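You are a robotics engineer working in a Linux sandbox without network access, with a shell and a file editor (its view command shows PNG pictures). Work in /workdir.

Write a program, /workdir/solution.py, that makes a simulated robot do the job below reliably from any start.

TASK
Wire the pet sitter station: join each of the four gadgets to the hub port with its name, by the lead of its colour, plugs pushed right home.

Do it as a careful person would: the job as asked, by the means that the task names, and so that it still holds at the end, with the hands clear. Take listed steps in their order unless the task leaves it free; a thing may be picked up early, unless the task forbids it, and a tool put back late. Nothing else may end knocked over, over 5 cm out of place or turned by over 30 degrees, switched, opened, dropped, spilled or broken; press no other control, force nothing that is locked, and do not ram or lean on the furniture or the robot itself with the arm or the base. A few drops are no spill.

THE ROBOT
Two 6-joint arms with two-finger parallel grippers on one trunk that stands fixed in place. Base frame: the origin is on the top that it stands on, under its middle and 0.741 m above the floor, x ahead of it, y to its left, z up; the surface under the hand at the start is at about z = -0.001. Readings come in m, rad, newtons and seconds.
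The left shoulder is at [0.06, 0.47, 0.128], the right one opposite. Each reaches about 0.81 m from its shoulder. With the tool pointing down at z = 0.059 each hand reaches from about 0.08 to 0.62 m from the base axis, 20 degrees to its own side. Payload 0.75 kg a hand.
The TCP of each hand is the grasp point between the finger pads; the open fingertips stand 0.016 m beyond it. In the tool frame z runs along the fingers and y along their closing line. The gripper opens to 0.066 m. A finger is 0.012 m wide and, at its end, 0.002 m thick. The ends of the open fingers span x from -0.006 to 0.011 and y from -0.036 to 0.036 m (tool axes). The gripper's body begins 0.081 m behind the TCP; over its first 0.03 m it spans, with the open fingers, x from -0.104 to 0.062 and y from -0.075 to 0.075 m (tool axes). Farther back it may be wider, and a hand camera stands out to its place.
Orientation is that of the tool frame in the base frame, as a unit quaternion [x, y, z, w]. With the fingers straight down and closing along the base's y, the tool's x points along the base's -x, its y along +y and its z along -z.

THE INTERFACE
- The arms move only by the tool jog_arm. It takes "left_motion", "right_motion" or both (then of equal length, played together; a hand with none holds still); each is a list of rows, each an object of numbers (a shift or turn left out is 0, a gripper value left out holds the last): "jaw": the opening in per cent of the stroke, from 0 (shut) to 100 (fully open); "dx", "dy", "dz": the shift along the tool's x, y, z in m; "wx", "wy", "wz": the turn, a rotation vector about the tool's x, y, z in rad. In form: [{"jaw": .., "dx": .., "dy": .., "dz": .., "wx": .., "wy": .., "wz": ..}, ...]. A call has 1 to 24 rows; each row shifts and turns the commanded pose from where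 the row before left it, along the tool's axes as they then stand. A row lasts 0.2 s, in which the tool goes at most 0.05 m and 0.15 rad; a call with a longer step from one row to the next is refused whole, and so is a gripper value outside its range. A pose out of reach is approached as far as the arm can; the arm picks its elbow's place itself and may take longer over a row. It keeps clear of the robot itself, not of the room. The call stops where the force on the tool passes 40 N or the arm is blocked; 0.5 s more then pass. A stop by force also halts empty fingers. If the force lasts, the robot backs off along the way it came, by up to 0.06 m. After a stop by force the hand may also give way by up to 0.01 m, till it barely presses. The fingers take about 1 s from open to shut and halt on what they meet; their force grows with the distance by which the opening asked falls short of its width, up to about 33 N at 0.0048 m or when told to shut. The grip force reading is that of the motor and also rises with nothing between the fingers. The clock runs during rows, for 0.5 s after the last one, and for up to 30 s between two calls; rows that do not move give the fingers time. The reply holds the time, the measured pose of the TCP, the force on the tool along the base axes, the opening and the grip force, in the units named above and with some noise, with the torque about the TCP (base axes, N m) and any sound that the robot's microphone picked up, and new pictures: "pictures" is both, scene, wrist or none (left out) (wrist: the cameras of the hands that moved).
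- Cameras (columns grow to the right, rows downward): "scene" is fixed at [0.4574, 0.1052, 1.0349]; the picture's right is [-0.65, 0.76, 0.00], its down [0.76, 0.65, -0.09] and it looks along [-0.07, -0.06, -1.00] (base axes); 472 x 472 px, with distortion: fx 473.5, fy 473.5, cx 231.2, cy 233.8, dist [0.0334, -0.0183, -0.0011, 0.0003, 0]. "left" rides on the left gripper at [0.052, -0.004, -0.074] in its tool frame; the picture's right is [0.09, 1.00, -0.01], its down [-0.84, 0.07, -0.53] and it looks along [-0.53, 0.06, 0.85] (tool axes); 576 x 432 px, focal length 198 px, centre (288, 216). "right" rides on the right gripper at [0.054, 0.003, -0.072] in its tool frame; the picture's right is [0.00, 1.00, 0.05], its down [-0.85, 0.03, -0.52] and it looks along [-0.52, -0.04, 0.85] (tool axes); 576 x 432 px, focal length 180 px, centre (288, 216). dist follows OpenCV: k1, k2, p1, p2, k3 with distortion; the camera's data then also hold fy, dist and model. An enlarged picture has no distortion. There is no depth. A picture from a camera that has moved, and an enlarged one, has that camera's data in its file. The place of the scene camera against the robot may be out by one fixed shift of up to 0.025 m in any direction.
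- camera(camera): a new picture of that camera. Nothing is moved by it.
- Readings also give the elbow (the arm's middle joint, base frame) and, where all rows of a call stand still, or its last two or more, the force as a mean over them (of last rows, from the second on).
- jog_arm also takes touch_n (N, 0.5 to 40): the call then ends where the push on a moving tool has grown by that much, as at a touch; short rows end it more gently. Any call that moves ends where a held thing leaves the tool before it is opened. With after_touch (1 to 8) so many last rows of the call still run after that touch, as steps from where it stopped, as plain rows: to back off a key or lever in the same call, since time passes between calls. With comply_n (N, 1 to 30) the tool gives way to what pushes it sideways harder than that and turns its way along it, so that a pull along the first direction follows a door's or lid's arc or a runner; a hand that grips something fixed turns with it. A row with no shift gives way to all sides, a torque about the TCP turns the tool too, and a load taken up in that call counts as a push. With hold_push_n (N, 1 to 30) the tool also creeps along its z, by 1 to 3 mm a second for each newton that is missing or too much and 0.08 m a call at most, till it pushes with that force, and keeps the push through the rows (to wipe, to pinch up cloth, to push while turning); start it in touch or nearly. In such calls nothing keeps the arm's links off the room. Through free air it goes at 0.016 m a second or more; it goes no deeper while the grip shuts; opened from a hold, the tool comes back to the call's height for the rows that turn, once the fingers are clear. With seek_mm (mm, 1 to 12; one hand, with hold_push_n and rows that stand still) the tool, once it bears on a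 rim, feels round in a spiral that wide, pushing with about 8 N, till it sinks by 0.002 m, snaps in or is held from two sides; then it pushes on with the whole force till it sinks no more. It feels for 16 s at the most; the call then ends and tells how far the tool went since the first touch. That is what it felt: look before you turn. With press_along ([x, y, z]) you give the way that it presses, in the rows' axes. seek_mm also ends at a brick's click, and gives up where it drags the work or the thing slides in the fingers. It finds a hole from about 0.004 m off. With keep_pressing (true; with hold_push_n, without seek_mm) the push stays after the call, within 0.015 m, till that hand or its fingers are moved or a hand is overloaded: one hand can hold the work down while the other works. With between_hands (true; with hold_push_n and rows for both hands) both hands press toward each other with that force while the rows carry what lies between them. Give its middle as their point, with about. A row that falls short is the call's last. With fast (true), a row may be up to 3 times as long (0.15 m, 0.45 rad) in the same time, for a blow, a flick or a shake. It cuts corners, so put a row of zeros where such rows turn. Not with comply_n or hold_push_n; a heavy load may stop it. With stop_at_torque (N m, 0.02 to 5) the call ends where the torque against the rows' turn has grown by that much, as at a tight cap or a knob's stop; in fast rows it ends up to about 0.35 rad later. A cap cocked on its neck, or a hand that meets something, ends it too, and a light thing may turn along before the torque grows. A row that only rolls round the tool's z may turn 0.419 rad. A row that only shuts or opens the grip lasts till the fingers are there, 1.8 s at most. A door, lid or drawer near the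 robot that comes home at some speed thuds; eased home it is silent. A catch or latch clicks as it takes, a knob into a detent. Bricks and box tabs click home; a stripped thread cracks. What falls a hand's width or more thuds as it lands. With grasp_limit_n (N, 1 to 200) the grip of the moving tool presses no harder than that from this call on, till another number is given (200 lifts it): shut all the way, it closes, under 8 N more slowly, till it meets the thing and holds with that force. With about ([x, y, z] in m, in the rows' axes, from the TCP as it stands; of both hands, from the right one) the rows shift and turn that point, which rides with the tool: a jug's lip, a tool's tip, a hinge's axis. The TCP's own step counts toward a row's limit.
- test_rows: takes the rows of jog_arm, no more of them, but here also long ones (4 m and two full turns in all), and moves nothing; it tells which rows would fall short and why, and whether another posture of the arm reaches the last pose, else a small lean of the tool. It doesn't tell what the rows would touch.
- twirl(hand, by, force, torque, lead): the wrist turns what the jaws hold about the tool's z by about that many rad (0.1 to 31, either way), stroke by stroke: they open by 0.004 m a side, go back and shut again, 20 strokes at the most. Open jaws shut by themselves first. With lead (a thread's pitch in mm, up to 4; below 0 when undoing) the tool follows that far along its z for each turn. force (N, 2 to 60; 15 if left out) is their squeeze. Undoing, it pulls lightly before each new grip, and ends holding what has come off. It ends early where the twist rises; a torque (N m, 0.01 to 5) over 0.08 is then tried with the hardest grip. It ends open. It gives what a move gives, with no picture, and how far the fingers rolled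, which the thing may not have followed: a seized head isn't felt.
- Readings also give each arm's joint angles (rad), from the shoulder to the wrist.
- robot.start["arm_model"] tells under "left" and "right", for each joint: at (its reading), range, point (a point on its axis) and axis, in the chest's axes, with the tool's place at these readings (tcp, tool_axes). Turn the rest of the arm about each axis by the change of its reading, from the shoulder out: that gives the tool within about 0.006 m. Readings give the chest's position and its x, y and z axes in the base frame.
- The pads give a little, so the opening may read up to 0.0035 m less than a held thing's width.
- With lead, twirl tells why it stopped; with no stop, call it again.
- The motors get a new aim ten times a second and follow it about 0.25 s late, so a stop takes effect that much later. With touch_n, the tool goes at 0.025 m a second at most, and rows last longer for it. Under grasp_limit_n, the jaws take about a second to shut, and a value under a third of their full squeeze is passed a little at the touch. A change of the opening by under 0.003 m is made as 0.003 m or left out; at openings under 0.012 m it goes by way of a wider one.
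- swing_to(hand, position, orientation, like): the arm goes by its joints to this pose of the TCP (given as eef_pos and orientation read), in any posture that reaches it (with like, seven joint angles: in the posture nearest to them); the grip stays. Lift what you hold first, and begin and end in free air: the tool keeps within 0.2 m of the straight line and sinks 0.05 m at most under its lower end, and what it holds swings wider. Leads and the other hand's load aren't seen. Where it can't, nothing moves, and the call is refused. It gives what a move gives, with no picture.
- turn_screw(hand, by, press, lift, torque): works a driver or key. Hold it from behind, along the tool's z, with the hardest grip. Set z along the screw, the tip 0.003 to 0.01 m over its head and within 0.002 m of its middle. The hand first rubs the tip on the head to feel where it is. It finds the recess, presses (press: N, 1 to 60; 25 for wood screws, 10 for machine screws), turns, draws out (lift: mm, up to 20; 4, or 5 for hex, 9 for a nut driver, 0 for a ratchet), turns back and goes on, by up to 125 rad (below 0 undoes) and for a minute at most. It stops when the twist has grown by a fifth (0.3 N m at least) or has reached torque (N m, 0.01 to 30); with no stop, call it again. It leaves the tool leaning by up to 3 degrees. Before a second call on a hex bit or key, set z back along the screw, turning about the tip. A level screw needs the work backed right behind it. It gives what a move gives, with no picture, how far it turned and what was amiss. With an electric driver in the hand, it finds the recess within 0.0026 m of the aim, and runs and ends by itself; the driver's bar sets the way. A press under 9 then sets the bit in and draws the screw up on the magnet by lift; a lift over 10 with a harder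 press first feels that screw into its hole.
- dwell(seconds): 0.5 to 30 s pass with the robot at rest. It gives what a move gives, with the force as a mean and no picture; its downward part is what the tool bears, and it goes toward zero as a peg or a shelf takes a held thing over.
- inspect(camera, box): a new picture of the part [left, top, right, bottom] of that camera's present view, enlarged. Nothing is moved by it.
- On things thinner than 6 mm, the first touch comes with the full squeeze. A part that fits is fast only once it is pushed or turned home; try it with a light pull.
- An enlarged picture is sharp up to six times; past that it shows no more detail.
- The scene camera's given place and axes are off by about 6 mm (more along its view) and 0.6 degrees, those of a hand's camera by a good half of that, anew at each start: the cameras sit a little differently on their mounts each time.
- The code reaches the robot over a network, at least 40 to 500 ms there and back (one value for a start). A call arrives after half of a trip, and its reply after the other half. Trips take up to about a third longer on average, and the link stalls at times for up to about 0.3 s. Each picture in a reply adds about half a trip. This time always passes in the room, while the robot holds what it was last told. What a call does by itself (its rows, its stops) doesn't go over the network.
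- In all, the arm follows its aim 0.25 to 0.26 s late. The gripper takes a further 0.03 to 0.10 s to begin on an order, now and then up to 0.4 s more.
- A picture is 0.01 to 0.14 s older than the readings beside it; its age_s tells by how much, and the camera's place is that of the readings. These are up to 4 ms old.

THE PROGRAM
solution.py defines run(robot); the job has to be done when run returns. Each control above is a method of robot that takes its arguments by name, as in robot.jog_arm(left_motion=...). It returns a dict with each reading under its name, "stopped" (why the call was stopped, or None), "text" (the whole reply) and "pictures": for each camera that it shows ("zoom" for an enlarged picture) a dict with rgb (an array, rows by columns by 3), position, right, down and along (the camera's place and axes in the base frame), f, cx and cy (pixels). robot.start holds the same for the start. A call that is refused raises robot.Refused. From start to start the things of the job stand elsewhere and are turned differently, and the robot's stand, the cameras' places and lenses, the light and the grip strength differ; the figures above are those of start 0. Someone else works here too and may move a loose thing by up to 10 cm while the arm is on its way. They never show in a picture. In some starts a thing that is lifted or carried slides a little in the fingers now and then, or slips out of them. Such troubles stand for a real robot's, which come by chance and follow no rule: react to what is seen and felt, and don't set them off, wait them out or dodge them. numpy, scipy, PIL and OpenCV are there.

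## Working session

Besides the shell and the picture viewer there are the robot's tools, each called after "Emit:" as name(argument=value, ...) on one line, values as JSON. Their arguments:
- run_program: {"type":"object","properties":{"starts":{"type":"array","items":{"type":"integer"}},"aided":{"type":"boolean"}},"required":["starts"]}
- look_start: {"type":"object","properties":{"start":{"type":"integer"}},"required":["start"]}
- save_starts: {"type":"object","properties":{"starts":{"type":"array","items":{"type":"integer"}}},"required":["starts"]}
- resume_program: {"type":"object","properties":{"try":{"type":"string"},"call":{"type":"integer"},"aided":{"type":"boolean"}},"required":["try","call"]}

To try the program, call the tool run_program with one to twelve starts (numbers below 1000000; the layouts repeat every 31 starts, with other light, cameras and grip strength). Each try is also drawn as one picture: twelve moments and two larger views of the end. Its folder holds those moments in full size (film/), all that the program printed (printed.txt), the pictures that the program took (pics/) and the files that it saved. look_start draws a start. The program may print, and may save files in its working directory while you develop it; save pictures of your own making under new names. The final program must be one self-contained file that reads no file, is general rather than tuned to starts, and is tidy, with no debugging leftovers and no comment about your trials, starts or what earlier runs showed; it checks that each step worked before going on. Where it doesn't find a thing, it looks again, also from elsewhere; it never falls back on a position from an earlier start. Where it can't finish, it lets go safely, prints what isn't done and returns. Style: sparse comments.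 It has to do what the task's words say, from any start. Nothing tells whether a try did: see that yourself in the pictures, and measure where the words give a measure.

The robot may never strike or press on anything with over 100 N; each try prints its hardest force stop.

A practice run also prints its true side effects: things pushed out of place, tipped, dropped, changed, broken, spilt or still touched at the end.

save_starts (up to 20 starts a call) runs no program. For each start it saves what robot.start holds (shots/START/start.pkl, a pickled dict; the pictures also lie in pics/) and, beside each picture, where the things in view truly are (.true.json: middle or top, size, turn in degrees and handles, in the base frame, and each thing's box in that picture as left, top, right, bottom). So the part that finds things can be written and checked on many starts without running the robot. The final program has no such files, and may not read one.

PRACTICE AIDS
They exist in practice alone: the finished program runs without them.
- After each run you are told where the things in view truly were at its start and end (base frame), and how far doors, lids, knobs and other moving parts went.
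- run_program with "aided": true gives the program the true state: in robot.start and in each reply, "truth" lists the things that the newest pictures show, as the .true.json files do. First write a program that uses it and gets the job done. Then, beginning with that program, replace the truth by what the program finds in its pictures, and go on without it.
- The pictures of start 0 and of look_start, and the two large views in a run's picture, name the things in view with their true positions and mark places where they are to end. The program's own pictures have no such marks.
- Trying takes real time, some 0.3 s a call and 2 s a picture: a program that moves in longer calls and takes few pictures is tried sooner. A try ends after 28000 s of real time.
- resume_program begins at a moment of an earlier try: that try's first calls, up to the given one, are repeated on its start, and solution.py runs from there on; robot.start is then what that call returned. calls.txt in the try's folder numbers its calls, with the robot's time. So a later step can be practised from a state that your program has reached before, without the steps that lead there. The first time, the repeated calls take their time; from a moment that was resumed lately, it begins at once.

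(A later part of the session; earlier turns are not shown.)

```bash
cd /workdir && cat p/3vision.py p/4scene.py
```

```text
# ---------------------------------------------------------------- fitting shapes to pictures

class View:
    def __init__(self, picture):
        self.rgb = picture['rgb'].astype(np.float32)
        self.size = np.array(self.rgb.shape[1::-1])
        self.focal = picture['f']
        self.centre = np.array([picture['cx'], picture['cy']]) - 0.5
        u, _, v = np.linalg.svd(np.column_stack([picture['right'], picture['down'], picture['along']]))
        self.pose = shift(*picture['position'])
        self.pose[:3, :3] = u @ v
        self.free = np.ones(self.rgb.shape[:2], np.float32)

    def pixels(self, T, points):
        p = apply(T, points)
        return p[..., :2] / np.maximum(p[..., 2:], MM) * self.focal + self.centre

    def per_mm(self, T, point):
        return self.focal * MM / max(apply(T, point)[2], 0.05)

    def cover(self, T, parts, grow=0):
        mask = np.zeros(self.rgb.shape[:2], np.uint8)
        for part in parts:
            hull = cv2.convexHull(np.clip(self.pixels(T, part), -2e4, 2e4).round().astype(np.int32))
            cv2.fillConvexPoly(mask, hull, 1)
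            cv2.polylines(mask, [hull], True, 1, int(2 * grow + 1))
        return mask

    def hide(self, T, parts, grow):
        self.free = self.free * (1 - self.cover(T, parts, grow))

    def hide_other_leads(self, colour):
        hues = lead_colours(cv2.GaussianBlur(self.rgb, (0, 0), 1.5), np.median(self.rgb[self.free > 0], axis=0))
        mask = np.any([hues[other] > 0.7 for other in COLOURS if other not in (colour, 'black')], axis=0).astype(np.uint8)
        self.free = self.free * (1 - cv2.dilate(cv2.erode(mask, np.ones((5, 5))), np.ones((13, 13))))

    def darkness(self):
        return -np.log(cv2.GaussianBlur(self.rgb.mean(2), (0, 0), 0.7) + 25)

    def logarithm(self):
        return np.log(cv2.GaussianBlur(self.rgb, (0, 0), 0.8) + 20)

    def tint(self, colour):
        r, g, b = self.logarithm().transpose(2, 0, 1)
        return {'red': r - g, 'blue': b - r, 'green': 1.5 * (g - r), 'black': -1.5 * np.max([r, g, b + 0.3], 0)}[colour]

    def trace(self, T, polygons, gap):
        """Points about gap pixels apart along closed polygons, with their normals in the picture."""
        points, normals = [np.zeros((0, 3))], [np.zeros((0, 2))]
        for polygon in polygons:
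            loop = np.vstack([polygon, polygon[:1]])
            step = np.diff(self.pixels(T, loop), axis=0)
            length = norm(step, axis=1) + 1e-9
            run = np.r_[0, np.cumsum(length)]
            count = int(np.clip(run[-1] / gap, 4, 1500))
            at = (np.arange(count) + 0.5) * run[-1] / count
            i = np.searchsorted(run, at, 'right') - 1
            t = ((at - run[i]) / length[i])[:, None]
            points.append(loop[i] * (1 - t) + loop[i + 1] * t)
            normals.append(step[i, ::-1] * (-1, 1) / length[i, None])
        return np.vstack(points), np.vstack(normals)

    def silhouette(self, T, parts, gap):
        hulls = [cv2.convexHull(self.pixels(T, p).astype(np.float32), None, True, False)[:, 0] for p in parts]
        return self.trace(T, [part[hull] for part, hull in zip(parts, hulls)], gap)


def lead_colours(rgb, ground):
    """How surely, from 0 to 1, each pixel has each lead's colour, given the colour of the board."""
    r, g, b = np.moveaxis(np.log((rgb + 8) / (ground + 8)), -1, 0)
    hues = {'red': (r - g - 0.3) / 0.4, 'blue': np.minimum((b - r - 0.35) / 0.4, (b - g - 0.1) / 0.2),
            'green': np.minimum((g - r - 0.15) / 0.25, (g - b + 0.05) / 0.15)}
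    hues = {colour: np.clip(value, 0, 1) for colour, value in hues.items()}
    hues['black'] = np.clip((-r - 0.5) / 0.35, 0, 1) * np.clip((b - r + 0.15) / 0.15, 0, 1)
    hues['black'] *= np.clip(1 - 2 * np.maximum(hues['red'], np.maximum(hues['green'], hues['blue'] - 0.4)), 0, 1)
    return {colour: value.astype(np.float32) for colour, value in hues.items()}


def sample(image, uv):
    grid = np.asarray(uv, np.float32).reshape(-1, uv.shape[-2], 2)
    return cv2.remap(image, grid, None, cv2.INTER_LINEAR).reshape(uv.shape[:-1] + image.shape[2:])


def nearest_edges(image, uv, normals, reach):
    """Offset and strength of the best fall in value along each normal (in colour: of any change)."""
    at = np.arange(-np.ceil(reach) - 2, np.ceil(reach) + 2.1)
    profile = sample(image, uv[:, None] + at[:, None] * normals[:, None])
    fall = profile[:, :-2] - profile[:, 2:]
    if fall.ndim == 3:
        fall = norm(fall, axis=2)
    peaks = fall[:, 1:-1] * (fall[:, 1:-1] >= np.maximum(fall[:, :-2], fall[:, 2:]))
    k = np.argmax(peaks / (1 + (at[2:-2] / reach) ** 2), 1)
    i = np.arange(len(k))
    a, b, c = fall[i, k], fall[i, k + 1], fall[i, k + 2]
    return at[k + 2] + np.clip(0.5 * (a - c) / np.minimum(a - 2 * b + c, -1e-9), -1, 1), np.maximum(peaks[i, k], 0)


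def solve(residual, weight, x, rounds=4):
    """Robust least squares; x is in units of its prior spread."""
    unit = np.eye(len(x))
    for _ in range(rounds):
        r = residual(x)
        J = np.column_stack([(residual(x + 1e-3 * e) - r) / 1e-3 for e in unit])
        w = weight / (1 + r * r)
        x = x - np.linalg.solve((J.T * w) @ J + unit, J.T @ (w * r) + x)
    return x


def edge_maps(image, free, shrink, pad):
    """For 16 directions, how clearly the value falls that way at each pixel."""
    gy, gx = np.gradient(cv2.GaussianBlur(image, (0, 0), 0.5 * shrink)[::shrink, ::shrink])
    size = np.hypot(gx, gy) + 1e-6
    maps = []
    for a in np.arange(16) * np.pi / 8:
        m = (np.maximum(-(gx * np.cos(a) + gy * np.sin(a)) / size, 0) ** 4 * np.minimum(size / 0.08, 1)).astype('f4')
        maps.append(np.pad((0.5 * (m + cv2.dilate(m, np.ones((3, 3)))) - 0.2) * free[::shrink, ::shrink], pad))
    return maps


def best_shift(maps, uv, normals, reach):
    """The shift of an outline, within reach, that matches the edge maps (padded by twice that) best."""
    span = 2 * reach + 1
    score = np.zeros((span, span), np.float32)
    ways = np.round(np.arctan2(normals[:, 1], normals[:, 0]) * 8 / np.pi).astype(int) % 16
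    for (u, v), way in zip((np.round(uv).astype(int) + reach).tolist(), ways):
        if 0 <= u <= maps[0].shape[1] - span and 0 <= v <= maps[0].shape[0] - span:
            score += maps[way][v:v + span, u:u + span]
    v, u = np.unravel_index(score.argmax(), score.shape)
    return score[v, u], np.array([u, v]) - reach


def fit(view, image, outline, guess, pivot, spread, within):
    """Pose of a shape in the camera's frame, and the share of its outline that the picture shows there.

    outline(T, gap, fine) gives its points and normals; it is sought up to within mm from the guess.
    """
    per_mm = view.per_mm(guess, pivot)

    def pose(x):
        return nudge(guess, x * spread, pivot)

    def refine(x):
        for reach in np.maximum(np.array([1.8, 1.0, 0.7, 0.5]) * per_mm, 1.5):
            points, normals = outline(pose(x), max(0.5 * per_mm, 1.5), per_mm > 4 or reach < max(1.5 * per_mm, 1.6))
            uv = view.pixels(pose(x), points)
            seen = sample(view.free, uv) > 0.99 if len(uv) else np.zeros(0, bool)
            if seen.sum() < 25:
                return 0.0, x
            points, normals, uv = points[seen], normals[seen], uv[seen]
            offset, strength = nearest_edges(image, uv, normals, reach)
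            weight = np.minimum(strength / 0.15, 1) ** 2
            x = solve(lambda y: (((view.pixels(pose(y), points) - uv) * normals).sum(1) - offset) / (0.35 * reach),
                      0.3 * weight, x, 3)
        return np.mean(weight * (abs(offset) < 0.6 * reach)), x

    quality, best = refine(np.zeros(6))
    points, normals = outline(guess, 1.5 * per_mm, per_mm > 2)
    if quality > 0.85 or not len(points):
        return pose(best), quality
    shrink = max(1, int(per_mm / 1.7))
    reach = int(within * per_mm / shrink) + 1
    maps = edge_maps(image, view.free, shrink, 2 * reach)
    trials = []
    for x in np.random.default_rng(0).normal(size=(30 + 10 * int(within), 6)) * (0.9, 0.3, 0.9, 0.9, 0.6, 0.9):
        uv = view.pixels(pose(x), points)
        score, offset = best_shift(maps, uv / shrink, normals, reach)
        trials.append((score, uv + offset * shrink))
    for _, uv in sorted(trials, key=lambda trial: -trial[0])[:6]:
        weight = 100 * np.repeat(sample(view.free, uv), 2)
        found = refine(solve(lambda y: (view.pixels(pose(y), points) - uv).ravel() / (20 * per_mm), weight, np.zeros(6)))
        if found[0] > quality:
            quality, best = found
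        if quality > 0.85:
            break
    return pose(best), quality


def fit_face(view, guess, scale, y, spread, within):
    """The station's pose from the marks on its face around y."""
    def outline(T, gap, fine):
        marks = []
        for colour, at in PORTS:
            middle = np.array([0, at, PORT_Z]) * MM * scale
            inside = np.abs(view.pixels(T, middle) - view.size / 2) < view.size / 2 + 25 * view.per_mm(T, middle)
            if inside.all() and apply(T, middle)[2] > 0.05 and inv(T)[0, 3] > 0.035:
                marks += port_marks(colour, at, scale, fine and view.per_mm(T, middle) > 1.5)
        return view.trace(T, marks, gap)
    return fit(view, view.darkness(), outline, guess, np.array([0, y, 0.04]), spread, within)


def fit_plug(view, guess, scale, colour, spread, within):
    body, boot, _ = plug_parts(colour, scale)

    def outline(T, gap, fine):
        found = []
        for part, other in ((body, boot), (boot, body)):
            points, normals = view.silhouette(T, [part], gap)
            outer = sample(view.cover(T, [other], 1), view.pixels(T, points)) == 0
            # From behind, a black boot also stands out against its own body.
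            outer |= part is boot and colour == 'black' and fine and inv(T)[0, 3] > 0.045 and T[2, 3] < 0.2
            outer &= points[:, 0] < 41 * MM * scale
            found.append((points[outer], normals[outer]))
        return [np.vstack(column) for column in zip(*found)]
    return fit(view, view.tint(colour), outline, guess, np.array([0.015, 0, 0]), spread, within)


def fit_tilted_plug(view, guess, scale, colour, spread, within, rolls=(0, -30, 30, 90, -60, 60)):
    """The same for a plug that may be pitched or rolled far from the guess."""
    rolls = rolls[:3] if len(TIP[colour]) == 1 else rolls
    best = (-1, guess, 0)
    for pitch, roll in sorted(itertools.product((0, -18, 18, -36), rolls), key=norm):
        tilted = nudge(guess, np.r_[0, 0, 0, 0, pitch, 0] * DEG, np.array([0.02, 0, 0])) @ turn('x', roll * DEG)
        pose, quality = fit_plug(view, tilted, scale, colour, spread, within)
        best = max(best, (quality - 0.017 * np.hypot(pitch, roll) ** 0.5, pose, quality), key=lambda found: found[0])
        if best[0] > 0.76:
            break
    return best[1:]


def fit_mount(view, mount, opening):
    """The hand camera's pose on the tool, set right by where it sees the fingers."""
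    image, T = view.darkness(), inv(mount)
    points, normals = view.silhouette(T, finger_parts(opening)[:2], 2)
    points, normals = points[points[:, 2] > -0.02], normals[points[:, 2] > -0.02]
    offsets = np.column_stack(combinations(*[np.arange(-10, 11)] * 3)) * MM
    uv = view.pixels(T, points[None, ::2] - offsets[:, None])
    contrast = sample(image, uv - 2 * normals[::2]) - sample(image, uv + 2 * normals[::2])
    x = offsets[np.minimum(contrast, 0.6).mean(1).argmax()] / 0.004
    for reach in (4, 2, 2):
        uv = view.pixels(T, points - 0.004 * x)
        offset, strength = nearest_edges(image, uv, normals, reach)
        x = solve(lambda y: (((view.pixels(T, points - 0.004 * y) - uv) * normals).sum(1) - offset) / 0.4,
                  strength > 0.1, x)
    return shift(*0.004 * x) @ mount


def spread_of(mm, degrees):
    return np.r_[np.ones(3) * mm * MM, np.ones(3) * degrees * DEG]


# ---------------------------------------------------------------- the work as the scene camera shows it

class Setback(Exception):
    """A step did not work."""


def plan_view(view, T, image, xs, ys, z):
    """What an image shows on a level plane: rows along xs, columns along ys."""
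    grid = np.stack(np.broadcast_arrays(xs[:, None], ys[None], z), -1)
    return sample(image, view.pixels(T, grid))


class Scene:
    """Knows the station's pose and size; loose plugs and cables are given in the station's frame."""
    XS, YS = np.arange(-80, 300) * MM, np.arange(-500, 500) * MM

    def __init__(self, robot):
        self.robot = robot
        self.lens = View(robot.start['pictures']['scene'])
        self.camera = self.lens.pose
        self.station, self.scale, self.calibrated = None, 0.97, False
        self.views, self.loose, self.cables = [], {}, {}
        # Ports that a plug was brought to, that have one in them, and that have it right home.
        self.tried, self.filled, self.seated = set(), set(), set()

    def port(self, index):
        return shift(-0.7 * MM, PORTS[index][1] * MM * self.scale, PORT_Z * MM * self.scale)

    def zoom(self, box):
        return View(self.robot.inspect(camera='scene', box=[int(edge) for edge in box])['pictures']['zoom'])

    def tile(self, ys):
        uv = self.lens.pixels(inv(self.camera) @ self.station, box((-0.11, 0.26), ys, (0.03,)))
        side = min(np.ptp(uv, axis=0).max(), self.lens.size.min())
        low = np.clip((uv.min(0) + uv.max(0) - side) / 2, 0, self.lens.size - side)
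        return self.zoom(np.r_[low, low + side])

    def drawing_order(self, T):
        eye = inv(T)[:2, 3] / MM
        return sorted(range(len(SOLIDS)), key=lambda i: (i > 0, -abs(SOLIDS[i][1] - eye[1]), SOLIDS[i][4]))

    def find_station(self):
        """A rough pose, from matching a drawing of the station to the whole view."""
        view = self.zoom((0, 0, *self.lens.size))
        step, middle = 0.004, shift(0.35, 0.05, 0.004)

        def flat(rgb, frame, xs, ys):
            logs = np.log(cv2.GaussianBlur(rgb, (0, 0), 1.5) + 20)
            return plan_view(view, inv(self.camera) @ frame, 2.5 * logs - 1.5 * logs.mean(2, keepdims=True),
                             np.arange(*xs) * step, np.arange(*ys) * step, 0.06)

        matches = []
        scales = [self.scale] if self.calibrated else [0.91, 0.97, 1.03]
        for scale, yaw in itertools.product(scales, np.arange(-24, 25, 2) * DEG):
            frame = middle @ turn('z', yaw)
            T, parts = inv(self.camera) @ frame, station_parts(scale)
            drawing = np.full_like(view.rgb, BOARD_COLOUR)
            for i in self.drawing_order(T):
                drawing[view.cover(T, [parts[i]]) > 0] = SOLIDS[i][-1]
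            score = cv2.matchTemplate(flat(view.rgb, frame, (-93, 76), (-155, 155)),
                                      flat(drawing, frame, (-23, 6), (-85, 85)), cv2.TM_CCOEFF_NORMED)
            place = (np.array(np.unravel_index(score.argmax(), score.shape)) - 70) * step
            matches.append((score.max(), frame @ shift(*place), scale))
        score, station, scale = max(matches, key=lambda match: match[0])
        if score < 0.4:
            raise Setback('the station is not in view')
        self.station, self.scale = station, scale

    def station_outline(self, view, T, scale):
        parts, order = station_parts(scale), self.drawing_order(T)
        found = []
        for rank, i in enumerate(order):
            if SOLIDS[i][6] < 10:
                points, normals = view.silhouette(T, [parts[i]], 3)
                front = view.cover(T, [parts[j] for j in order[rank + 1:]], 3)
                seen = sample(front, view.pixels(T, points)) == 0
                found.append((points[seen], normals[seen]))
        return [np.vstack(column) for column in zip(*found)]

    def fit_station(self, least):
        """Refine the station's pose on its edges; until calibrated, also its size and the camera's lean."""
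        spread = np.r_[0.02, 0.02, 0.05, np.array([0.05, 0.01]) * (not self.calibrated)]
        last = self.station

        def state(x):
            x = x * spread
            return inv(self.camera) @ last @ turn('x', x[4]), shift(x[0], x[1]) @ turn('z', x[2]), self.scale + x[3]

        x = np.zeros(5)
        images = [view.logarithm() for view in self.views]
        for reach in (16, 10, 6, 4, 3, 3):
            (camera, station, scale), edges, weights, hits = state(x), [], [], []
            for view, image in zip(self.views, images):
                points, normals = self.station_outline(view, camera @ station, scale)
                uv = view.pixels(camera @ station, points)
                offset, strength = nearest_edges(image, uv, normals, reach)
                inside = (abs(uv - view.size / 2) < view.size / 2 - reach - 5).all(1)
                weights.append(inside * np.minimum(strength / 0.15, 1) ** 2)
                hits.append((weights[-1] * (abs(offset) < 2))[inside])
                edges.append((view, points / scale, uv + offset[:, None] * normals, normals))

            def residual(y):
                camera, station, scale = state(y)
                return np.concatenate([((view.pixels(camera @ station, points * scale) - uv) * normals).sum(1)
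                                       for view, points, uv, normals in edges]) / (0.35 * reach)

            x = solve(residual, 0.3 * np.concatenate(weights), x)
        say('#fit %.2f' % np.concatenate(hits).mean()) if np.concatenate(hits).mean() < 0.8 else 0  #DBG
        if np.concatenate(hits).mean() < least:
            return False
        camera, station, self.scale = state(x)
        self.camera, self.station = last @ inv(camera), last @ station
        self.q = np.concatenate(hits).mean(), x * spread  #DBG
        return True

    def calibrate(self):
        """The board's size is fixed, so how large it looks gives the camera's distance and the station's size."""
        T, ratios = inv(self.camera) @ self.station, np.arange(0.9, 1.1, 0.002)
        scores = np.zeros(len(ratios))
        for view in self.views:
            image = view.logarithm()
            for k, ratio in enumerate(ratios):
                rim = (rounded(*BOARD_SIZE, 12) + (120, 0)) * ratio + (SOLIDS[0][0] * self.scale, 0)
                points, normals = view.trace(T, [loft(2, (0, rim)) * MM], 4)
                uv = view.pixels(T, points)
                inside = (abs(uv - view.size / 2) < view.size / 2 - 6).all(1) & (points[:, 0] > 0)
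                contrast = norm(sample(image, uv - 2 * normals) - sample(image, uv + 2 * normals), axis=1)
                scores[k] += np.sqrt(contrast[inside]).sum()
        ratio = ratios[np.convolve(scores, np.bartlett(9), 'same').argmax()]
        middle = self.camera[:3, 3] + (self.station[:3, 3] - self.camera[:3, 3]) / ratio
        self.camera = shift(z=self.station[2, 3] - middle[2]) @ self.camera
        self.station[:2, 3] = middle[:2]
        self.scale, self.calibrated = self.scale / ratio, True

    def survey(self):
        """Find the station, the loose plugs and the cables, and check the plugs that are in."""
        for afresh, least in ((self.station is None, 0.8), (True, 0.62)):
            if afresh:
                self.find_station()
            self.views = [self.tile(ys) for ys in ((-0.47, -0.12), (-0.17, 0.17), (0.12, 0.47))]
            if self.fit_station(least):
                break
        else:
            raise Setback('the station does not show clearly')
        if not self.calibrated:
            self.calibrate()
        for view in self.views:
            view.pose = self.camera
        was = self.filled  #DBG
        self.filled = {index for index in self.tried if self.shows_plug(index) > (0.2 if index in self.seated else 0.5)}
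        if self.filled != self.seated: say('PORTS', self.filled, self.seated, [round(self.shows_plug(i), 2) for i in self.filled ^ self.seated])  #DBG
        self.seated &= self.filled
        hues = self.colour_maps(self.views)
        for colour in COLOURS:
            self.loose[colour] = []
            self.find_plugs(self.views, hues[colour], colour)
            rows, columns = np.nonzero(hues[colour][::2, ::2] > 0.6)
            self.cables[colour] = np.c_[self.XS[2 * rows], self.YS[2 * columns]]

    def missing(self, colours=COLOURS):
        """How many plugs are neither in nor found."""
        return sum(2 - len(self.loose[colour]) - sum(PORTS[i][0] == colour for i in self.filled) for colour in colours)

    def best_view(self, views, point):
        """The view that shows a point nearest its middle, and the station's pose in it."""
        return min(((view, inv(view.pose) @ self.station) for view in views),
                   key=lambda pair: abs(pair[0].pixels(pair[1], point) - pair[0].size / 2).max())

    def shows_plug(self, index):
        """From 0 to 1, how surely both halves of a plug show in this port."""
        port = self.port(index)
        view, T = self.best_view(self.views, port[:3, 3])
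        body = box(range(4, 28, 3), (-4, 0, 4), (0,))
        board = box(range(40, 200, 10), range(-60, 60, 10), (-PORT_Z,))
        body, board = [sample(view.rgb, view.pixels(T @ port, points * MM)) for points in (body, board)]
        return lead_colours(body, np.median(board, axis=0))[PORTS[index][0]].reshape(2, -1).mean(1).min()

    def colour_maps(self, views):
        total, weight = 0, 1e-6
        for view in views:
            T = inv(view.pose) @ self.station
            hidden = view.cover(T, station_parts(self.scale), 3)
            for index in self.filled:
                hidden |= view.cover(T @ self.port(index), plug_parts(PORTS[index][0], self.scale), 3)
            central = np.outer(*[np.bartlett(n) ** 2 for n in hidden.shape]).astype(np.float32)
            share = plan_view(view, T, central * view.free * (1 - hidden), self.XS, self.YS, 0.007)[..., None]
            total, weight = total + share * plan_view(view, T, view.rgb, self.XS, self.YS, 0.007), weight + share
        rgb, seen = total / weight, weight[..., 0] > 1e-4
        ground = np.median(rgb[110:300, 120:-120][seen[110:300, 120:-120]], axis=0)
        rgb[~seen] = ground
        self.rgb = rgb  #DBG
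        return {colour: cv2.morphologyEx(hue, cv2.MORPH_TOPHAT, np.ones((41, 41)))
                for colour, hue in lead_colours(rgb, ground).items()}

    def template(self, colour, yaw, sight):
        """Weights, 2 mm apart, that answer to a plug in the colour map when it is seen along this line."""
        def drawn(parts, grow):
            mask = np.zeros((106, 106), np.uint8)
            for part in parts:
                points = apply(turn('z', yaw) @ shift(-0.015), part)
                flat = (points[:, :2] - points[:, 2:] * sight[:2] / sight[2]) / MM + 52.5
                cv2.fillConvexPoly(mask, cv2.convexHull(flat.round().astype(np.int32)), 1)
            return cv2.distanceTransform(1 - mask, cv2.DIST_L2, 3) <= grow

        cable = [[loft(0, (42, section((3,))), (end, section((3,)))) * MM * self.scale] for end in (50, 80)]
        parts = plug_parts(colour, self.scale)[:2]
        inner, outer = drawn(parts + cable[0], 0), drawn(parts, 11) & ~drawn(parts + cable[1], 3)
        return (inner / inner.sum() - outer / outer.sum()).reshape(53, 2, 53, 2).sum((1, 3), np.float32)

    def find_plugs(self, views, hue, colour):
        """Add the missing plugs of this colour, as far as they show, to the loose ones."""
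        wanted = self.missing([colour])
        small, eye = cv2.blur(hue, (3, 3))[::2, ::2], (inv(self.station) @ views[0].pose)[:3, 3]
        yaws, found = np.arange(0, 360, 10) * DEG, []
        scores = np.zeros(yaws.shape + small.shape, np.float32)
        for zone in np.array_split(np.arange(small.shape[1]), 5):
            if wanted and small[:, zone].sum() > 10:
                sight = eye - (0.1, self.YS[2 * zone].mean(), 0)
                for k, yaw in enumerate(yaws):
                    scores[k][:, zone] = cv2.filter2D(small, -1, self.template(colour, yaw, sight),
                                                      borderType=cv2.BORDER_CONSTANT)[:, zone]
        while len(found) < wanted + 2 and scores.max() > 0.42:
            k, row, column = np.unravel_index(scores.argmax(), scores.shape)
            guess = shift(self.XS[2 * row], self.YS[2 * column], 7 * MM * self.scale) @ turn('z', yaws[k]) @ shift(-0.015)
            view, T = self.best_view(views, guess[:3, 3])
            seen, quality = fit_plug(view, T @ guess, self.scale, colour, spread_of((3, 3, 0), (0, 0, 8)), 4)
            found.append((scores[k, row, column] + quality, inv(T) @ seen))
            scores[:, max(row - 6, 0):row + 7, max(column - 6, 0):column + 7] = 0
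        plugs = self.loose[colour]
        for score, plug in sorted(found, key=lambda item: -item[0]):
            middle = apply(plug, (0.015, 0, 0))
            apart = all((abs(apply(inv(other), middle) - (0.018, 0, 0)) > (0.028, 0.011, 1)).any() for other in plugs)
            if score > 1.05 and apart and self.missing([colour]):
                plugs.append(plug)
        self.scores = getattr(self, 'scores', []) + [sorted([round(float(f[0]), 2) for f in found])[::-1]]  #DBG
```

```bash
cd /workdir && cat p/5hand.py p/6plan.py
```

```text
# ---------------------------------------------------------------- one arm with its camera

class Hand:
    """Poses are true ones: the readings, set right by what the hand's camera last saw."""
    STROKE = 0.066
    # Aimed farther than this beyond where it is, in m or in rad of its first joint, the arm counts as blocked.
    OVERSHOOT, OVERTURN = 0.074, 0.12
    STIFFNESS = np.array([81, 250, 250, 53, 82, 20])
    FRICTION = np.array([0.005, 0.014, 0.009, 0.005, 0.004, 0.004])
    SAG = np.array([0, -0.019, -0.009, 0, 0, 0])
    LAG = SAG + np.outer((-1, 1), FRICTION)
    PARK = np.array([-0.3, -0.4, 1.7, 0, 1.8, -2.2])

    def __init__(self, robot, name):
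        self.robot, self.name, self.side = robot, name, SIDE[name]
        self.note(robot.start)
        self.aim = joints(self.side, self.read)
        self.lag = self.LAG.copy()
        self.lens = View(robot.start['pictures'][name])
        self.given_mount = inv(self.read) @ self.lens.pose
        self.mount = fit_mount(self.lens, self.given_mount, self.opening)
        self.offset, self.tilt = np.zeros(3), np.eye(4)
        self.partner = None

    def note(self, reply):
        self.read = shift(*reply[self.name + '_eef_pos'])
        self.read[:3, :3] = Rotation.from_quat(reply[self.name + '_orientation']).as_matrix()
        self.force = np.array(reply.get(self.name + '_mean force', reply[self.name + '_wrist_force']))
        self.opening = reply[self.name + '_width']

    @property
    def angles(self):
        return joints(self.side, self.read)

    @property
    def pose(self):
        T = self.tilt @ self.read
        T[:3, 3] = self.read[:3, 3] + self.offset
        return T

    def seen_at(self, T):
        self.offset = T[:3, 3] - self.read[:3, 3]
        self.tilt = spin(rotvec(T @ inv(self.read)))

    def reading_for(self, T):
        R = inv(self.tilt) @ T
        R[..., :3, 3] = T[..., :3, 3] - self.offset
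        return R

    def angles_for(self, T):
        return joints(self.side, within_reach(self.side, self.reading_for(T)))

    @staticmethod
    def load(q):
        """The shoulder's sag and friction grow with the arm's reach."""
        return np.array([1, 2 * (UPPER_ARM * np.sin(q[1] + BEND) + FOREARM * np.sin(q[1] + q[2])), 1, 1, 1, 1]).clip(0.3)

    def present_lag(self):
        return np.clip((self.aim - self.angles) / self.load(self.angles), -0.06, 0.04)

    def play(self, aims, opening=None, **options):
        """Command these joint angles in turn, at least one row for each."""
        rows = []
        for aim in np.clip(aims, LOW, HIGH):
            for count in itertools.count(1):
                path = forward(self.side, np.linspace(self.aim, aim, count + 1))
                steps = inv(path[:-1]) @ path[1:]
                if norm(steps[:, :3, 3], axis=1).max() < 0.04 and norm(rotvec(steps), axis=1).max() < 0.145:
                    break
            for step in np.c_[steps[:, :3, 3], rotvec(steps)].tolist():
                rows.append(dict(zip(('dx', 'dy', 'dz', 'wx', 'wy', 'wz'), step)))
            self.aim = aim
        if opening is not None:
            rows[0]['jaw'] = float(np.clip(100 * opening / self.STROKE, 0, 100))
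        for i in range(0, len(rows), 24):
            reply = self.robot.jog_arm(**{self.name + '_motion': rows[i:i + 24]}, **options)
            self.note(reply)
            self.partner.note(reply)
            if reply['stopped'] or 'out of reach' in reply['text']:
                self.aim, self.partner.aim = self.angles, self.partner.angles
                raise Setback(f"{self.name} arm stopped: {reply['stopped'] or 'out of reach'}")
        return reply

    def follow(self, path, opening=None):
        """Take the joints along a path, each aimed ahead by what its friction holds it back."""
        at, aim, aims = self.angles, self.aim, []
        start, way = at, np.zeros(6, int)
        for q in path:
            moving = abs(q - at) > 0.0005
            way = np.where(moving, q > at, way)
            lag = self.lag[way, range(6)] * self.load(q)
            if not aims:
                aims.append(np.where(moving, at + lag, aim))
            aim, at = np.where(moving, q + lag, aim), np.where(moving, q, at)
            aims.append(aim)
        self.play(aims + [aim] * 2, opening)
        lag = self.present_lag()
        for j in np.flatnonzero((self.angles - start) * (2 * way - 1) > 0.002):
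            self.lag[way[j], j] += 0.5 * (lag[j] - self.lag[way[j], j])

    def line(self, start, goal, pace):
        step = inv(start) @ goal
        count = int(max(norm(step[:3, 3]) / pace, norm(rotvec(step)) / 0.12)) + 1
        path = np.array([self.angles_for(blend(start, goal, t)) for t in np.arange(1, count + 1) / count])
        path[::-1, 5] = np.unwrap(path[::-1, 5])
        return path

    def onward(self, goal, pace):
        """A straight line from here that does not roll the wrist the long way round."""
        path = self.line(self.pose, goal, pace)
        path[:, 5] = np.unwrap(np.r_[self.aim[5], path[:, 5]])[1:]
        return path

    def move(self, goal, pace=0.015, opening=None):
        self.follow(self.onward(goal, pace), opening)

    def travel(self, goal, height, opening=None):
        """Up to that height, across, and straight down to the goal."""
        def raised(T):
            return shift(z=max(height - T[2, 3], 0)) @ T
        up, down = self.onward(raised(self.pose), 0.02), self.line(raised(goal), goal, 0.018)
        across = np.linspace(up[-1], down[0], int(abs((down[0] - up[-1]) * (22, 15, 15, 8, 8, 8)).max()) + 2)
        self.follow(np.vstack([up, across, down]), opening)

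    def park(self):
        if not np.array_equal(self.aim, self.PARK):
            if abs(self.present_lag() - self.SAG).max() > 0.03:
                self.relax()
            self.follow(np.vstack([self.onward(shift(z=max(0.18 - self.pose[2, 3], 0)) @ self.pose, 0.025), self.PARK]))
            T = forward(self.side, self.PARK)
            # Rows are relative; one absolute move keeps the reckoned aim equal to the robot's own.
            with suppress(self.robot.Refused):
                self.note(self.robot.swing_to(hand=self.name, position=T[:3, 3].tolist(),
                                              orientation=Rotation.from_matrix(T[:3, :3]).as_quat().tolist(),
                                              like=np.insert(self.PARK, 2, 0).tolist()))
                self.aim, self.lag = self.PARK, self.LAG.copy()

    def run_up(self, goal, offset, tolerance):
        """Reach the goal from an offset with every joint sliding, which repeats closely enough to be trimmed."""
        q = self.onward(goal, 1)[-1]
        ahead = joints(self.side, shift(*-np.asarray(offset)) @ forward(self.side, q)) - q
        way = (ahead > 0).astype(int)
        sign = 2 * way - 1
        stroke = sign * np.maximum(abs(ahead) * min(0.03 / abs(ahead[:5]).max(), 1), 0.005).clip(max=0.03)
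        for _ in range(4):
            aim = q + self.lag[way, range(6)] * self.load(q)
            self.play([aim - stroke - 2.4 * sign * self.FRICTION] * 2 + [aim - t * stroke for t in (1, .6, .3, .1, 0, 0, 0)])
            self.lag[way, range(6)] = self.present_lag()
            say('#runup', six(self.pose)[:3] - six(goal)[:3], ((self.aim - self.angles) * 1000).round(), way)  #DBG
            if norm(np.cross(self.pose[:3, 3] - goal[:3, 3], offset)) < tolerance * norm(offset):
                break

    def carry_on(self, offset, rows):
        """Shift the tool without turning any joint back into its play."""
        lead, share = self.lead_to(self.aim + self.onward(shift(*offset) @ self.pose, 1)[-1] - self.angles)
        aim = self.angles + share * lead
        return self.play(list(np.linspace(self.aim, aim, rows + 1)[1:]) + [aim] * 2)

    def relax(self):
        self.play(np.linspace(self.aim, self.angles + self.SAG * self.load(self.angles), 5))

    def jaws(self, opening):
        self.play([self.aim] * 2, opening)

    def strain(self, force):
        """How far the soft joints must be aimed past their places for the tool to exert a force."""
        return jacobian(self.side, self.angles).T @ force / self.STIFFNESS

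    def lead_to(self, aim):
        """How far an aim lies ahead of the joints, within the first joint's strength, and the share of it that may last."""
        lead = aim - self.angles
        lead[0] = np.clip(lead[0], -self.OVERTURN, self.OVERTURN)
        overshoot = norm(forward(self.side, self.angles + lead)[:3, 3] - self.read[:3, 3])
        return lead, self.OVERSHOOT / max(overshoot, self.OVERSHOOT)

    def look(self, points=None):
        """A picture with the fingers masked; given points, one enlarged around them."""
        if points is None:
            view = View(self.robot.camera(camera=self.name)['pictures'][self.name])
        else:
            uv = self.lens.pixels(inv(self.pose @ self.mount), points)
            low = np.clip(uv.min(0), 0, self.lens.size - 40)
            high = np.clip(uv.max(0), low + 40, self.lens.size)
            view = View(self.robot.inspect(camera=self.name, box=np.r_[low, high].astype(int).tolist())['pictures']['zoom'])
        self.read = view.pose @ inv(self.given_mount)
        view.hide(inv(self.mount), finger_parts(self.opening), view.focal / 200 + 1)
        return view


# ---------------------------------------------------------------- what to do next, with which hand and grip

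# A plug goes to its port, or first to a spot: out of another lead's way, or to where a hand can take it on.
# Poses are in the station frame; take and leave are small turns of the grip about the plug.
Step = namedtuple('Step', 'port colour plug hand grip take leave spot')


def grip(pitch, reverse):
    """The tool in the plug's frame. Pitch leans it toward the tip; unless reversed, its camera looks at the tip."""
    pinch = shift(np.interp(pitch, (0, 0.3), (0.022, 0.026)), 0, -0.003)
    return pinch @ turn('y', -pitch) @ turn('x', np.pi) @ turn('z', np.pi * reverse) @ shift(-0.0036, 0, -0.0156)


def levelled(plug):
    return shift(*apply(plug, (0.021, 0, 0))) @ turn('z', yaw_of(plug)) @ shift(-0.021)


def ramp(value, free, limit):
    """A cost that grows from 0 at free to 1 at the limit, and on from there."""
    return np.maximum((value - free) / (limit - free), 0) ** 2


def mate_of(index):
    return next(other for other, port in enumerate(PORTS) if port[0] == PORTS[index][0] and other != index)


def spans_others(index):
    return abs(mate_of(index) - index) > 1


def gap_to(points, others):
    """How near each set of others comes to any of the points, seen from above."""
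    if not len(points):
        return np.ones(others.shape[:-2])
    return cKDTree(points[:, :2]).query(others[..., :2])[0].min(-1)


def body_of(plugs):
    return apply(plugs, box((-0.003, 0.012, 0.026), (0,), (0,)))


def way(start, end):
    return np.linspace(start, end, 50, axis=-2)


class Planner:
    # The two long leads have to cross, so they go first, and the one that passes over the other is finished first.
    ORDER = (7, 4, 3, 1, 0, 2, 5, 6)
    PITCH, REVERSE = combinations(np.arange(-36, 37, 4) * DEG, (False, True))
    GRIPS = grip(PITCH, REVERSE)
    ROLL, YAW = np.array([(roll, 0) for roll in (0, -10, 10, -18, 18)] + [(0, yaw) for yaw in (-10, 10, -20, 20, -30, 30)]).T * DEG
    LEANS = shift(0.023) @ turn('z', YAW) @ turn('x', ROLL) @ shift(-0.023)
    RELAY = 3.0

    def __init__(self, scene, hands):
        self.scene, self.hands = scene, hands
        self.filled = scene.filled
        self.setbacks, self.relays, self.shoves = [], Counter(), Counter()
        self.plugs, self.queue = {}, []

    def crowding(self, tools, opening):
        """Cost of how near the hand comes to the station, the board and the plugs that are in."""
        def gap(points):
            points = apply(tools, points).astype(np.float32)
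            nearest = station_distance(points, self.scene.scale)
            for index in self.filled:
                beyond = abs(points - self.scene.port(index)[:3, 3] * (0, 1, 0)) - (0.045, 0.008, 0.046)
                nearest = np.minimum(nearest, beyond.max(-1))
            return nearest.min(-1), points[..., 2].min(-1)
        return 3 * ramp(gap(blade_points(opening))[0], 0.008, 0) + 3 * ramp(np.minimum(*gap(housing_points())), 0.02, 0.003)

    def effort(self, hand, tools, rolls=(-np.pi, np.pi)):
        """Cost of how near the arm comes to its limits."""
        readings = hand.reading_for(self.scene.station @ tools)
        q = joints(hand.side, readings)
        stretch = norm(to_wrist(hand.side, readings), axis=-1)
        margin = (np.minimum(q - LOW, HIGH - q) * (1, 4, 4, 1, 1, 0.6)).min(-1)
        able = (stretch < STRETCH + 0.004) & (margin > 0.04) & (q[..., 5] > rolls[0]) & (q[..., 5] < rolls[1])
        return np.where(able, 1.5 * ramp(stretch, 0.575, STRETCH) + 2 * ramp(margin, 0.2, 0.04), np.inf)

    def on_board(self, hand, plugs):
        """For plugs lying there, the cost of each grip and the lean that goes with it."""
        leans = slice(None if len(plugs) == 1 else 7)
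        tools = plugs[:, None, None] @ (self.LEANS[leans, None] @ self.GRIPS)
        cost = self.effort(hand, tools, (np.where(self.REVERSE, -2, -np.pi), np.where(self.REVERSE, np.pi, 0.2)))
        cost += (ramp(abs(self.ROLL), 0, 8 * DEG) + ramp(abs(self.YAW), 0, 12 * DEG))[leans, None]
        cost += ramp(abs(self.PITCH + 4 * DEG), 0, 35 * DEG) + 0.5 * self.REVERSE
        cameras = apply(tools[:, 0], [hand.mount[:3, 3]])[:, :, 0] + (0, 0, 0.04)
        sight = station_distance(np.linspace(cameras, plugs[:, None, :3, 3], 8)[:6], self.scene.scale).min(0)
        cost += 4 * np.minimum(ramp(sight, 0.008, -0.004), 1)[:, None]
        if len(plugs) > 1:
            cost[cost > cost.min(1, keepdims=True)] = np.inf
        able = np.isfinite(cost)
        if able.any():
            cost[able] += np.concatenate([self.crowding(part, 0.034) for part in np.array_split(tools[able], able.sum() // 500 + 1)])
        return cost.min(1), self.LEANS[cost.argmin(1)]

    def at_port(self, hand, index):
        """The same for pushing a plug into this port. Only a round tip allows much of a lean."""
        colour = PORTS[index][0]
        rolls = np.linspace(-1, 1, 13) * (30 if len(TIP[colour]) == 1 else 4) * DEG
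        home = self.scene.port(index) @ turn('x', rolls)[:, None] @ self.GRIPS
        cost = self.effort(hand, shift((TIP_LENGTH[colour] + 12) * MM) @ home, (-np.pi, 0.2))
        cost += self.effort(hand, home) + self.crowding(home, 0.022) + ramp(abs(rolls), 0, rolls[-1])[:, None]
        cost[:, self.REVERSE] = np.inf
        return cost.min(0), turn('x', rolls[cost.argmin(0)])

    def working_place(self):
        """Where the station has to stand, near where it is, for the arms to reach all its ports well."""
        station, options = self.scene.station, []
        for x, y in [(0, 0)] + [(-0.03, y) for y in np.arange(-0.075, 0.091, 0.015)]:
            self.scene.station, cost = station @ shift(x, y), 3 * bool(x) + bool(y) + 50 * abs(y)
            for index in range(1, 6):
                below = shift(0.05, self.scene.port(index)[1, 3], 0.007)[None]
                cost += min(30, *[(self.at_port(hand, index)[0] + 0.3 * np.minimum(self.on_board(hand, below)[0], 15)).min()
                                  for hand in self.hands])
            options.append((cost, self.scene.station))
        self.scene.station = station
        say('#places', [round(float(o[0])) for o in options])  #DBG
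        return min(options, key=lambda option: option[0])[1]

    def litter(self, colour):
        """Points of the other leads."""
        return np.vstack([points for other, points in self.scene.cables.items() if other != colour])

    def assign(self):
        """Give each loose plug its port, and put these ports in order."""
        self.plugs = {}
        for colour in COLOURS:
            ports = [index for index in self.ORDER if PORTS[index][0] == colour and index not in self.filled]
            plugs = list(self.scene.loose[colour])
            if len(plugs) == 1:
                ports.sort(key=lambda index: abs(self.scene.port(index)[1, 3] - plugs[0][1, 3]))
            elif plugs and spans_others(ports[0]):
                ports.sort()
                plugs.sort(key=lambda plug: plug[1, 3])
            else:
                plugs.sort(key=lambda plug: abs(self.scene.port(ports[0])[1, 3] - plug[1, 3]))
            self.plugs.update(zip(ports, plugs))
        failures = Counter(step.port for step in self.setbacks)
        self.queue = sorted(self.plugs, key=lambda index: (failures[index] // 3, self.ORDER.index(index)))

    def course(self, index):
        """Where the cable will run once this port is filled."""
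        port, mate = self.scene.port(index), mate_of(index)
        end = self.plugs[mate] if mate in self.queue[self.queue.index(index):] else self.scene.port(mate)
        span = end[1, 3] - port[1, 3]
        if abs(span) > 0.3:
            end = shift(0.122, port[1, 3] + 0.34 * np.sign(span)) @ turn('z', -80 * DEG * np.sign(span))
        t = np.linspace(0, 1, 60)[:, None]
        for reach in np.arange(0.05, 0.3, 0.005):
            a, b, d, c = [apply(T, (0.042 + x, 0, 0))[:2] for T in (port, end) for x in (0, reach)]
            curve = (1 - t) ** 3 * a + 3 * t * (1 - t) * ((1 - t) * b + t * c) + t ** 3 * d
            if norm(np.diff(curve, axis=0), axis=1).sum() > CABLE_LENGTH * MM:
                break
        return np.vstack([np.linspace(port[:2, 3], a, 8), curve])

    def in_the_way(self, plugs, index, earlier):
        """From 0 to 1, how far plugs bound for index would be covered or shut in by the lead in the earlier port."""
        course, body = self.course(earlier), body_of(plugs)
        risk = ramp(gap_to(course[:16], body), 0.042, 0.025)
        if earlier != mate_of(index):
            risk += ramp(gap_to(course, body), 0.03, 0.012)
            if spans_others(index) and spans_others(earlier):
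                risk += gap_to(course, way(body[..., 2, :], body_of(self.scene.port(index))[2])) < 0.008
        return np.minimum(risk, 1)

    def spots(self, plug, index):
        """Places to lay a plug down on its way to the port, and the cost of each."""
        colour, port, mate = PORTS[index][0], self.scene.port(index), mate_of(index)
        before = self.queue[:self.queue.index(index)]
        low, high = sorted((plug[1, 3], port[1, 3]))
        x, y, yaw = combinations((0.03, 0.042, 0.055, 0.07, 0.09, 0.11, 0.13),
                                 np.arange(max(low - 0.12, -0.38), min(high + 0.12, 0.38), 0.012), np.arange(-80, 81, 20) * DEG)
        spots = shift(x, y, 7 * MM * self.scene.scale) @ turn('z', yaw)
        body, here = body_of(spots), body_of(plug)[2]
        cost = 3 * (np.hypot(x - plug[0, 3], y - plug[1, 3]) + 1.1 * np.hypot(x - 0.05, y - port[1, 3])) + ramp(x, 0.045, 0.025)
        cost += 4 * ramp(gap_to(self.litter(colour), body), 0.03, 0.012)
        for other in set(COLOURS) - {colour}:
            crossed = gap_to(self.scene.cables[other], way(here, body[:, 2])) < 0.005
            cost += crossed * (4 if any(PORTS[earlier][0] == other for earlier in before) else 0.5)
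        anchor = np.array([0.2, here[1], 0])
        if mate in self.filled:
            anchor[1] = self.scene.port(mate)[1, 3]
            cost += 3 * ramp(np.hypot(x, y - anchor[1]), 0.27, 0.33) + 4 * ramp(abs(body[:, 2, 1] - anchor[1]), 0.045, 0.025)
            beside = anchor[1]
        else:
            beside = body_of(self.plugs[mate])[2, 1] if mate in self.plugs else 1
            for other, lying in self.plugs.items():
                if other != index:
                    cost += 4 * np.minimum(ramp(gap_to(body_of(lying), way(body[:, 2], anchor)), 0.035, 0.015), 1)
        cost += 6 * np.minimum(ramp((body[:, 2, 1] - beside) * np.sign(here[1] - beside), 0.045, 0.028), 1)
        bend = abs(yaw - np.arctan2(anchor[1] - y, anchor[0] - x))
        cost += bend ** 2 + 2 * ramp(bend, 45 * DEG, 80 * DEG)
        for rank, earlier in enumerate(before):
            cost += (self.RELAY if rank else 15) * self.in_the_way(spots, index, earlier)
        best = cost.argsort()[:800]
        return spots[best], cost[best]

    def route(self, index, aside=False):
        """The cheapest way to bring a plug into its port, if aside by way of a spot: its cost and first step."""
        colour, plug = PORTS[index][0], self.plugs[index]
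        takes = {hand: [part[0] for part in self.on_board(hand, plug[None])] for hand in self.hands}
        ports = {hand: self.at_port(hand, index) for hand in self.hands}
        for failed in self.setbacks:
            if failed.port == index:
                takes[failed.hand][0] += 1.0 * (norm(rotvec(inv(failed.grip) @ self.GRIPS), axis=1) < 5 * DEG)
        options = [(np.inf, None)]
        for hand in () if aside else self.hands:
            g = (takes[hand][0] + ports[hand][0]).argmin()
            options.append((takes[hand][0][g] + ports[hand][0][g],
                            Step(index, colour, plug, hand, self.GRIPS[g], takes[hand][1][g], ports[hand][1][g], None)))
        floor = min(takes[hand][0].min() for hand in self.hands) + min(ports[hand][0].min() for hand in self.hands)
        reluctance = 2 * max(self.relays[index] - 1, 0)
        if min(cost for cost, _ in options) > floor + self.RELAY + reluctance:
            spots, spot_cost = self.spots(plug, index)
            tables = {hand: self.on_board(hand, spots) for hand in self.hands}
            rest = np.full(len(spots), np.inf)
            for _ in range(3):
                onward = {hand: np.minimum(ports[hand][0], (tables[hand][0] + rest[:, None]).min(0)) for hand in self.hands}
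                ahead = self.RELAY + np.min([(tables[hand][0] + onward[hand]).min(1) for hand in self.hands], 0)
                rest = ahead + (1 if aside else spot_cost)
            for hand in self.hands:
                total = takes[hand][0] + tables[hand][0] + (ahead + spot_cost)[:, None] + reluctance
                s, g = np.unravel_index(total.argmin(), total.shape)
                options.append((total[s, g], Step(index, colour, plug, hand, self.GRIPS[g], takes[hand][1][g],
                                                  tables[hand][1][s, g], spots[s])))
        say('#route', index, aside, [round(float(o[0]), 1) for o in options[1:]])  #DBG
        return min(options, key=lambda option: option[0])

    def make_room(self):
        """A step that takes a plug out of the way of the next lead, if one has to go and can."""
        def trouble(plug, index):
            return [self.in_the_way(plug, index, earlier) for earlier in self.queue[:self.queue.index(index)]] or [0]

        for index in self.queue[1:]:
            if trouble(self.plugs[index], index)[0] > 0.5:
                mate, y = mate_of(index), self.plugs[index][1, 3]
                mate_leads = mate in self.queue[1:] and (self.plugs[mate][1, 3] - y) * (self.scene.port(index)[1, 3] - y) > 0
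                for moved in (index, mate, index)[:3 if mate_leads else 1]:
                    step = self.route(moved, aside=True)[1] if self.relays[moved] < 4 else None
                    if step is None:
                        continue
                    before, after = trouble(step.plug, moved), trouble(step.spot, moved)
                    passes = mate_leads and moved == index and gap_to(
                        way(step.plug[:2, 3], step.spot[:2, 3]) * (0, 1), body_of(self.plugs[mate]) * (0, 1, 0)) < 0.025
                    if not passes and (after[0] < 0.5 if moved == index else sum(after) < sum(before) - 0.3):
                        return step
        return None

    def next_step(self):
        self.assign()
        for _ in self.plugs:
            step = self.make_room() or self.route(self.queue[0])[1]
            if step:
                self.relays[step.port] += step.spot is not None
                return step
            self.queue.append(self.queue.pop(0))
        return None

    def resting_place(self, step, plug):
        """The step that lays the held plug down near where it is."""
        spots, cost = self.spots(plug, step.port)
        efforts, leans = self.on_board(step.hand, spots)
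        g = abs(self.GRIPS - step.grip).sum((1, 2)).argmin()
        s = (cost + np.minimum(efforts[:, g], 1e3)).argmin()
        return step._replace(spot=spots[s], leave=leans[s, g])

    def clear_height(self, start, goal):
        """The least height of the TCP at which a plug can be carried from one tool pose to the other."""
        low, high = sorted((start[1, 3], goal[1, 3]))
        over_leads = any(low - 0.015 < self.scene.port(index)[1, 3] < high + 0.015 for index in self.filled)
        tools = np.array([blend(start, goal, t) for t in np.linspace(0, 1, 25)])
        for height in np.arange(0.095 if over_leads else 0.055, 0.17, 0.015):
            tools[:, 2, 3] = height
            if self.crowding(tools, 0.02).max() < 0.5:
                break
        return height

    def way_in(self, plug, colour, grasp):
        """Where along the plug, and how wide open, the fingers come down clear of other leads."""
        half = WIDTH[colour] * MM * self.scene.scale / 2
        own, foreign = [apply(inv(plug), np.c_[points, np.zeros(len(points))])
                        for points in (self.scene.cables[colour], self.litter(colour))]
        options = []
        for along in np.array([0, -10, -20, -32, 16, 26, 38]) * MM:
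            body = half if along <= 0 else 0.004
            x, y, _ = np.vstack([foreign, own[abs(own[:, 1]) > body + 0.005]]).T
            crowding = self.crowding(plug @ shift(along) @ grasp, 0.03)
            for gap in (0.009, 0.006, 0.004):
                count = np.sum((abs(x - 0.023 - along) < 0.008) & (abs(y) < body + gap + 0.005))
                options.append((0.2 * min(count, 20) + 30 * abs(along) + 100 * (0.009 - gap) + crowding, along, 2 * (body + gap)))
        _, along, across = min(options)
        askew = np.arcsin(abs(grasp[0, 1]))
        return along, across / np.cos(askew) + 0.008 * np.tan(askew)

    def hold(self, hand, pusher, index):
        """Where this hand's shut fingers press the station down while its partner, at pusher, pushes a plug in."""
        tops = [(-32, -168, 116), (-38, 270, 118)] + [(-32, y, 70) for y in range(-70, 71, 20)]
        k, lean, bearing, roll = combinations(range(len(tops)), np.arange(15, 56, 10) * DEG,
                                              hand.side * np.array([30, 60, 90]) * DEG, np.arange(12) * 30 * DEG)
        points = np.array(tops)[k] * MM * self.scene.scale
        tools = shift(*points.T) @ turn('z', bearing) @ turn('y', np.pi - lean) @ turn('z', roll) @ shift(-0.0036, 0, -0.0156)
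        cost = self.effort(hand, tools) + self.crowding(shift(z=0.009) @ tools, 0)
        cost += 3 * ramp(norm(to_wrist(hand.side, self.scene.station @ tools), axis=1), 0.54, STRETCH)
        shape = np.vstack([blade_points(0.03), housing_points()])
        ways = np.array([(0, hand.side * np.cos(a), np.sin(a)) for a in np.arange(-20, 51, 10) * DEG]).T
        swept = apply(np.stack([pusher, shift(z=0.06) @ pusher]), shape).reshape(-1, 3)
        apart = ((swept @ ways).min(0) - (apply(tools, shape) @ ways).max(1)).max(1)
        cost += 4 * ramp(apart, 0.05, 0.015) + 8 * abs(points[:, 1] - self.scene.port(index)[1, 3]) + ramp(lean, 0, 45 * DEG)
        b = cost.argmin()  #DBG
        say('#hold', tops[k[b]], np.round(np.array([lean[b], bearing[b], roll[b]]) / DEG), 'apart %.3f cost %.1f' % (apart[b], cost[b]))  #DBG
        return tools[cost.argmin()]

    def shove(self, place, tolerance):
        """The next push that brings the station toward a place, if it needs one: length, hand, tool's pose and way."""
        # Lengthwise pushes are the hardest, so they are made while the station stands nearest.
        sides = [(0, -296, 28, 180), (0, 302, 28, 180), (-76, -318, 9, 90), (-72, 312, 28, -90), (-64, -270, 28, 0), (-84, 270, 28, 0)]
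        for side in sides:
            touch = shift(*np.array(side[:3]) * MM * self.scene.scale) @ turn('z', side[3] * DEG)
            length = (inv(self.scene.station @ touch) @ place @ touch)[0, 3]
            if length > tolerance and self.shoves[side] < 4:
                break
        else:
            return None
        self.shoves[side] += 1
        hand = self.hands[int(touch[1, 3] < 0)]
        lean, roll = combinations(np.array([25, 35, 45]) * DEG, np.arange(12) * 30 * DEG)
        tools = touch @ turn('y', np.pi - lean) @ turn('z', roll) @ shift(-0.0036, 0, -0.0156)
        cost = self.crowding(shift(*-0.012 * touch[:3, 0]) @ tools, 0) + lean + 2 * abs(np.sin(roll))
        cost += sum(self.effort(hand, shift(*along * touch[:3, 0]) @ tools) for along in (-0.025, length + 0.03))
        return length, hand, tools[cost.argmin()], touch[:3, 0]
```

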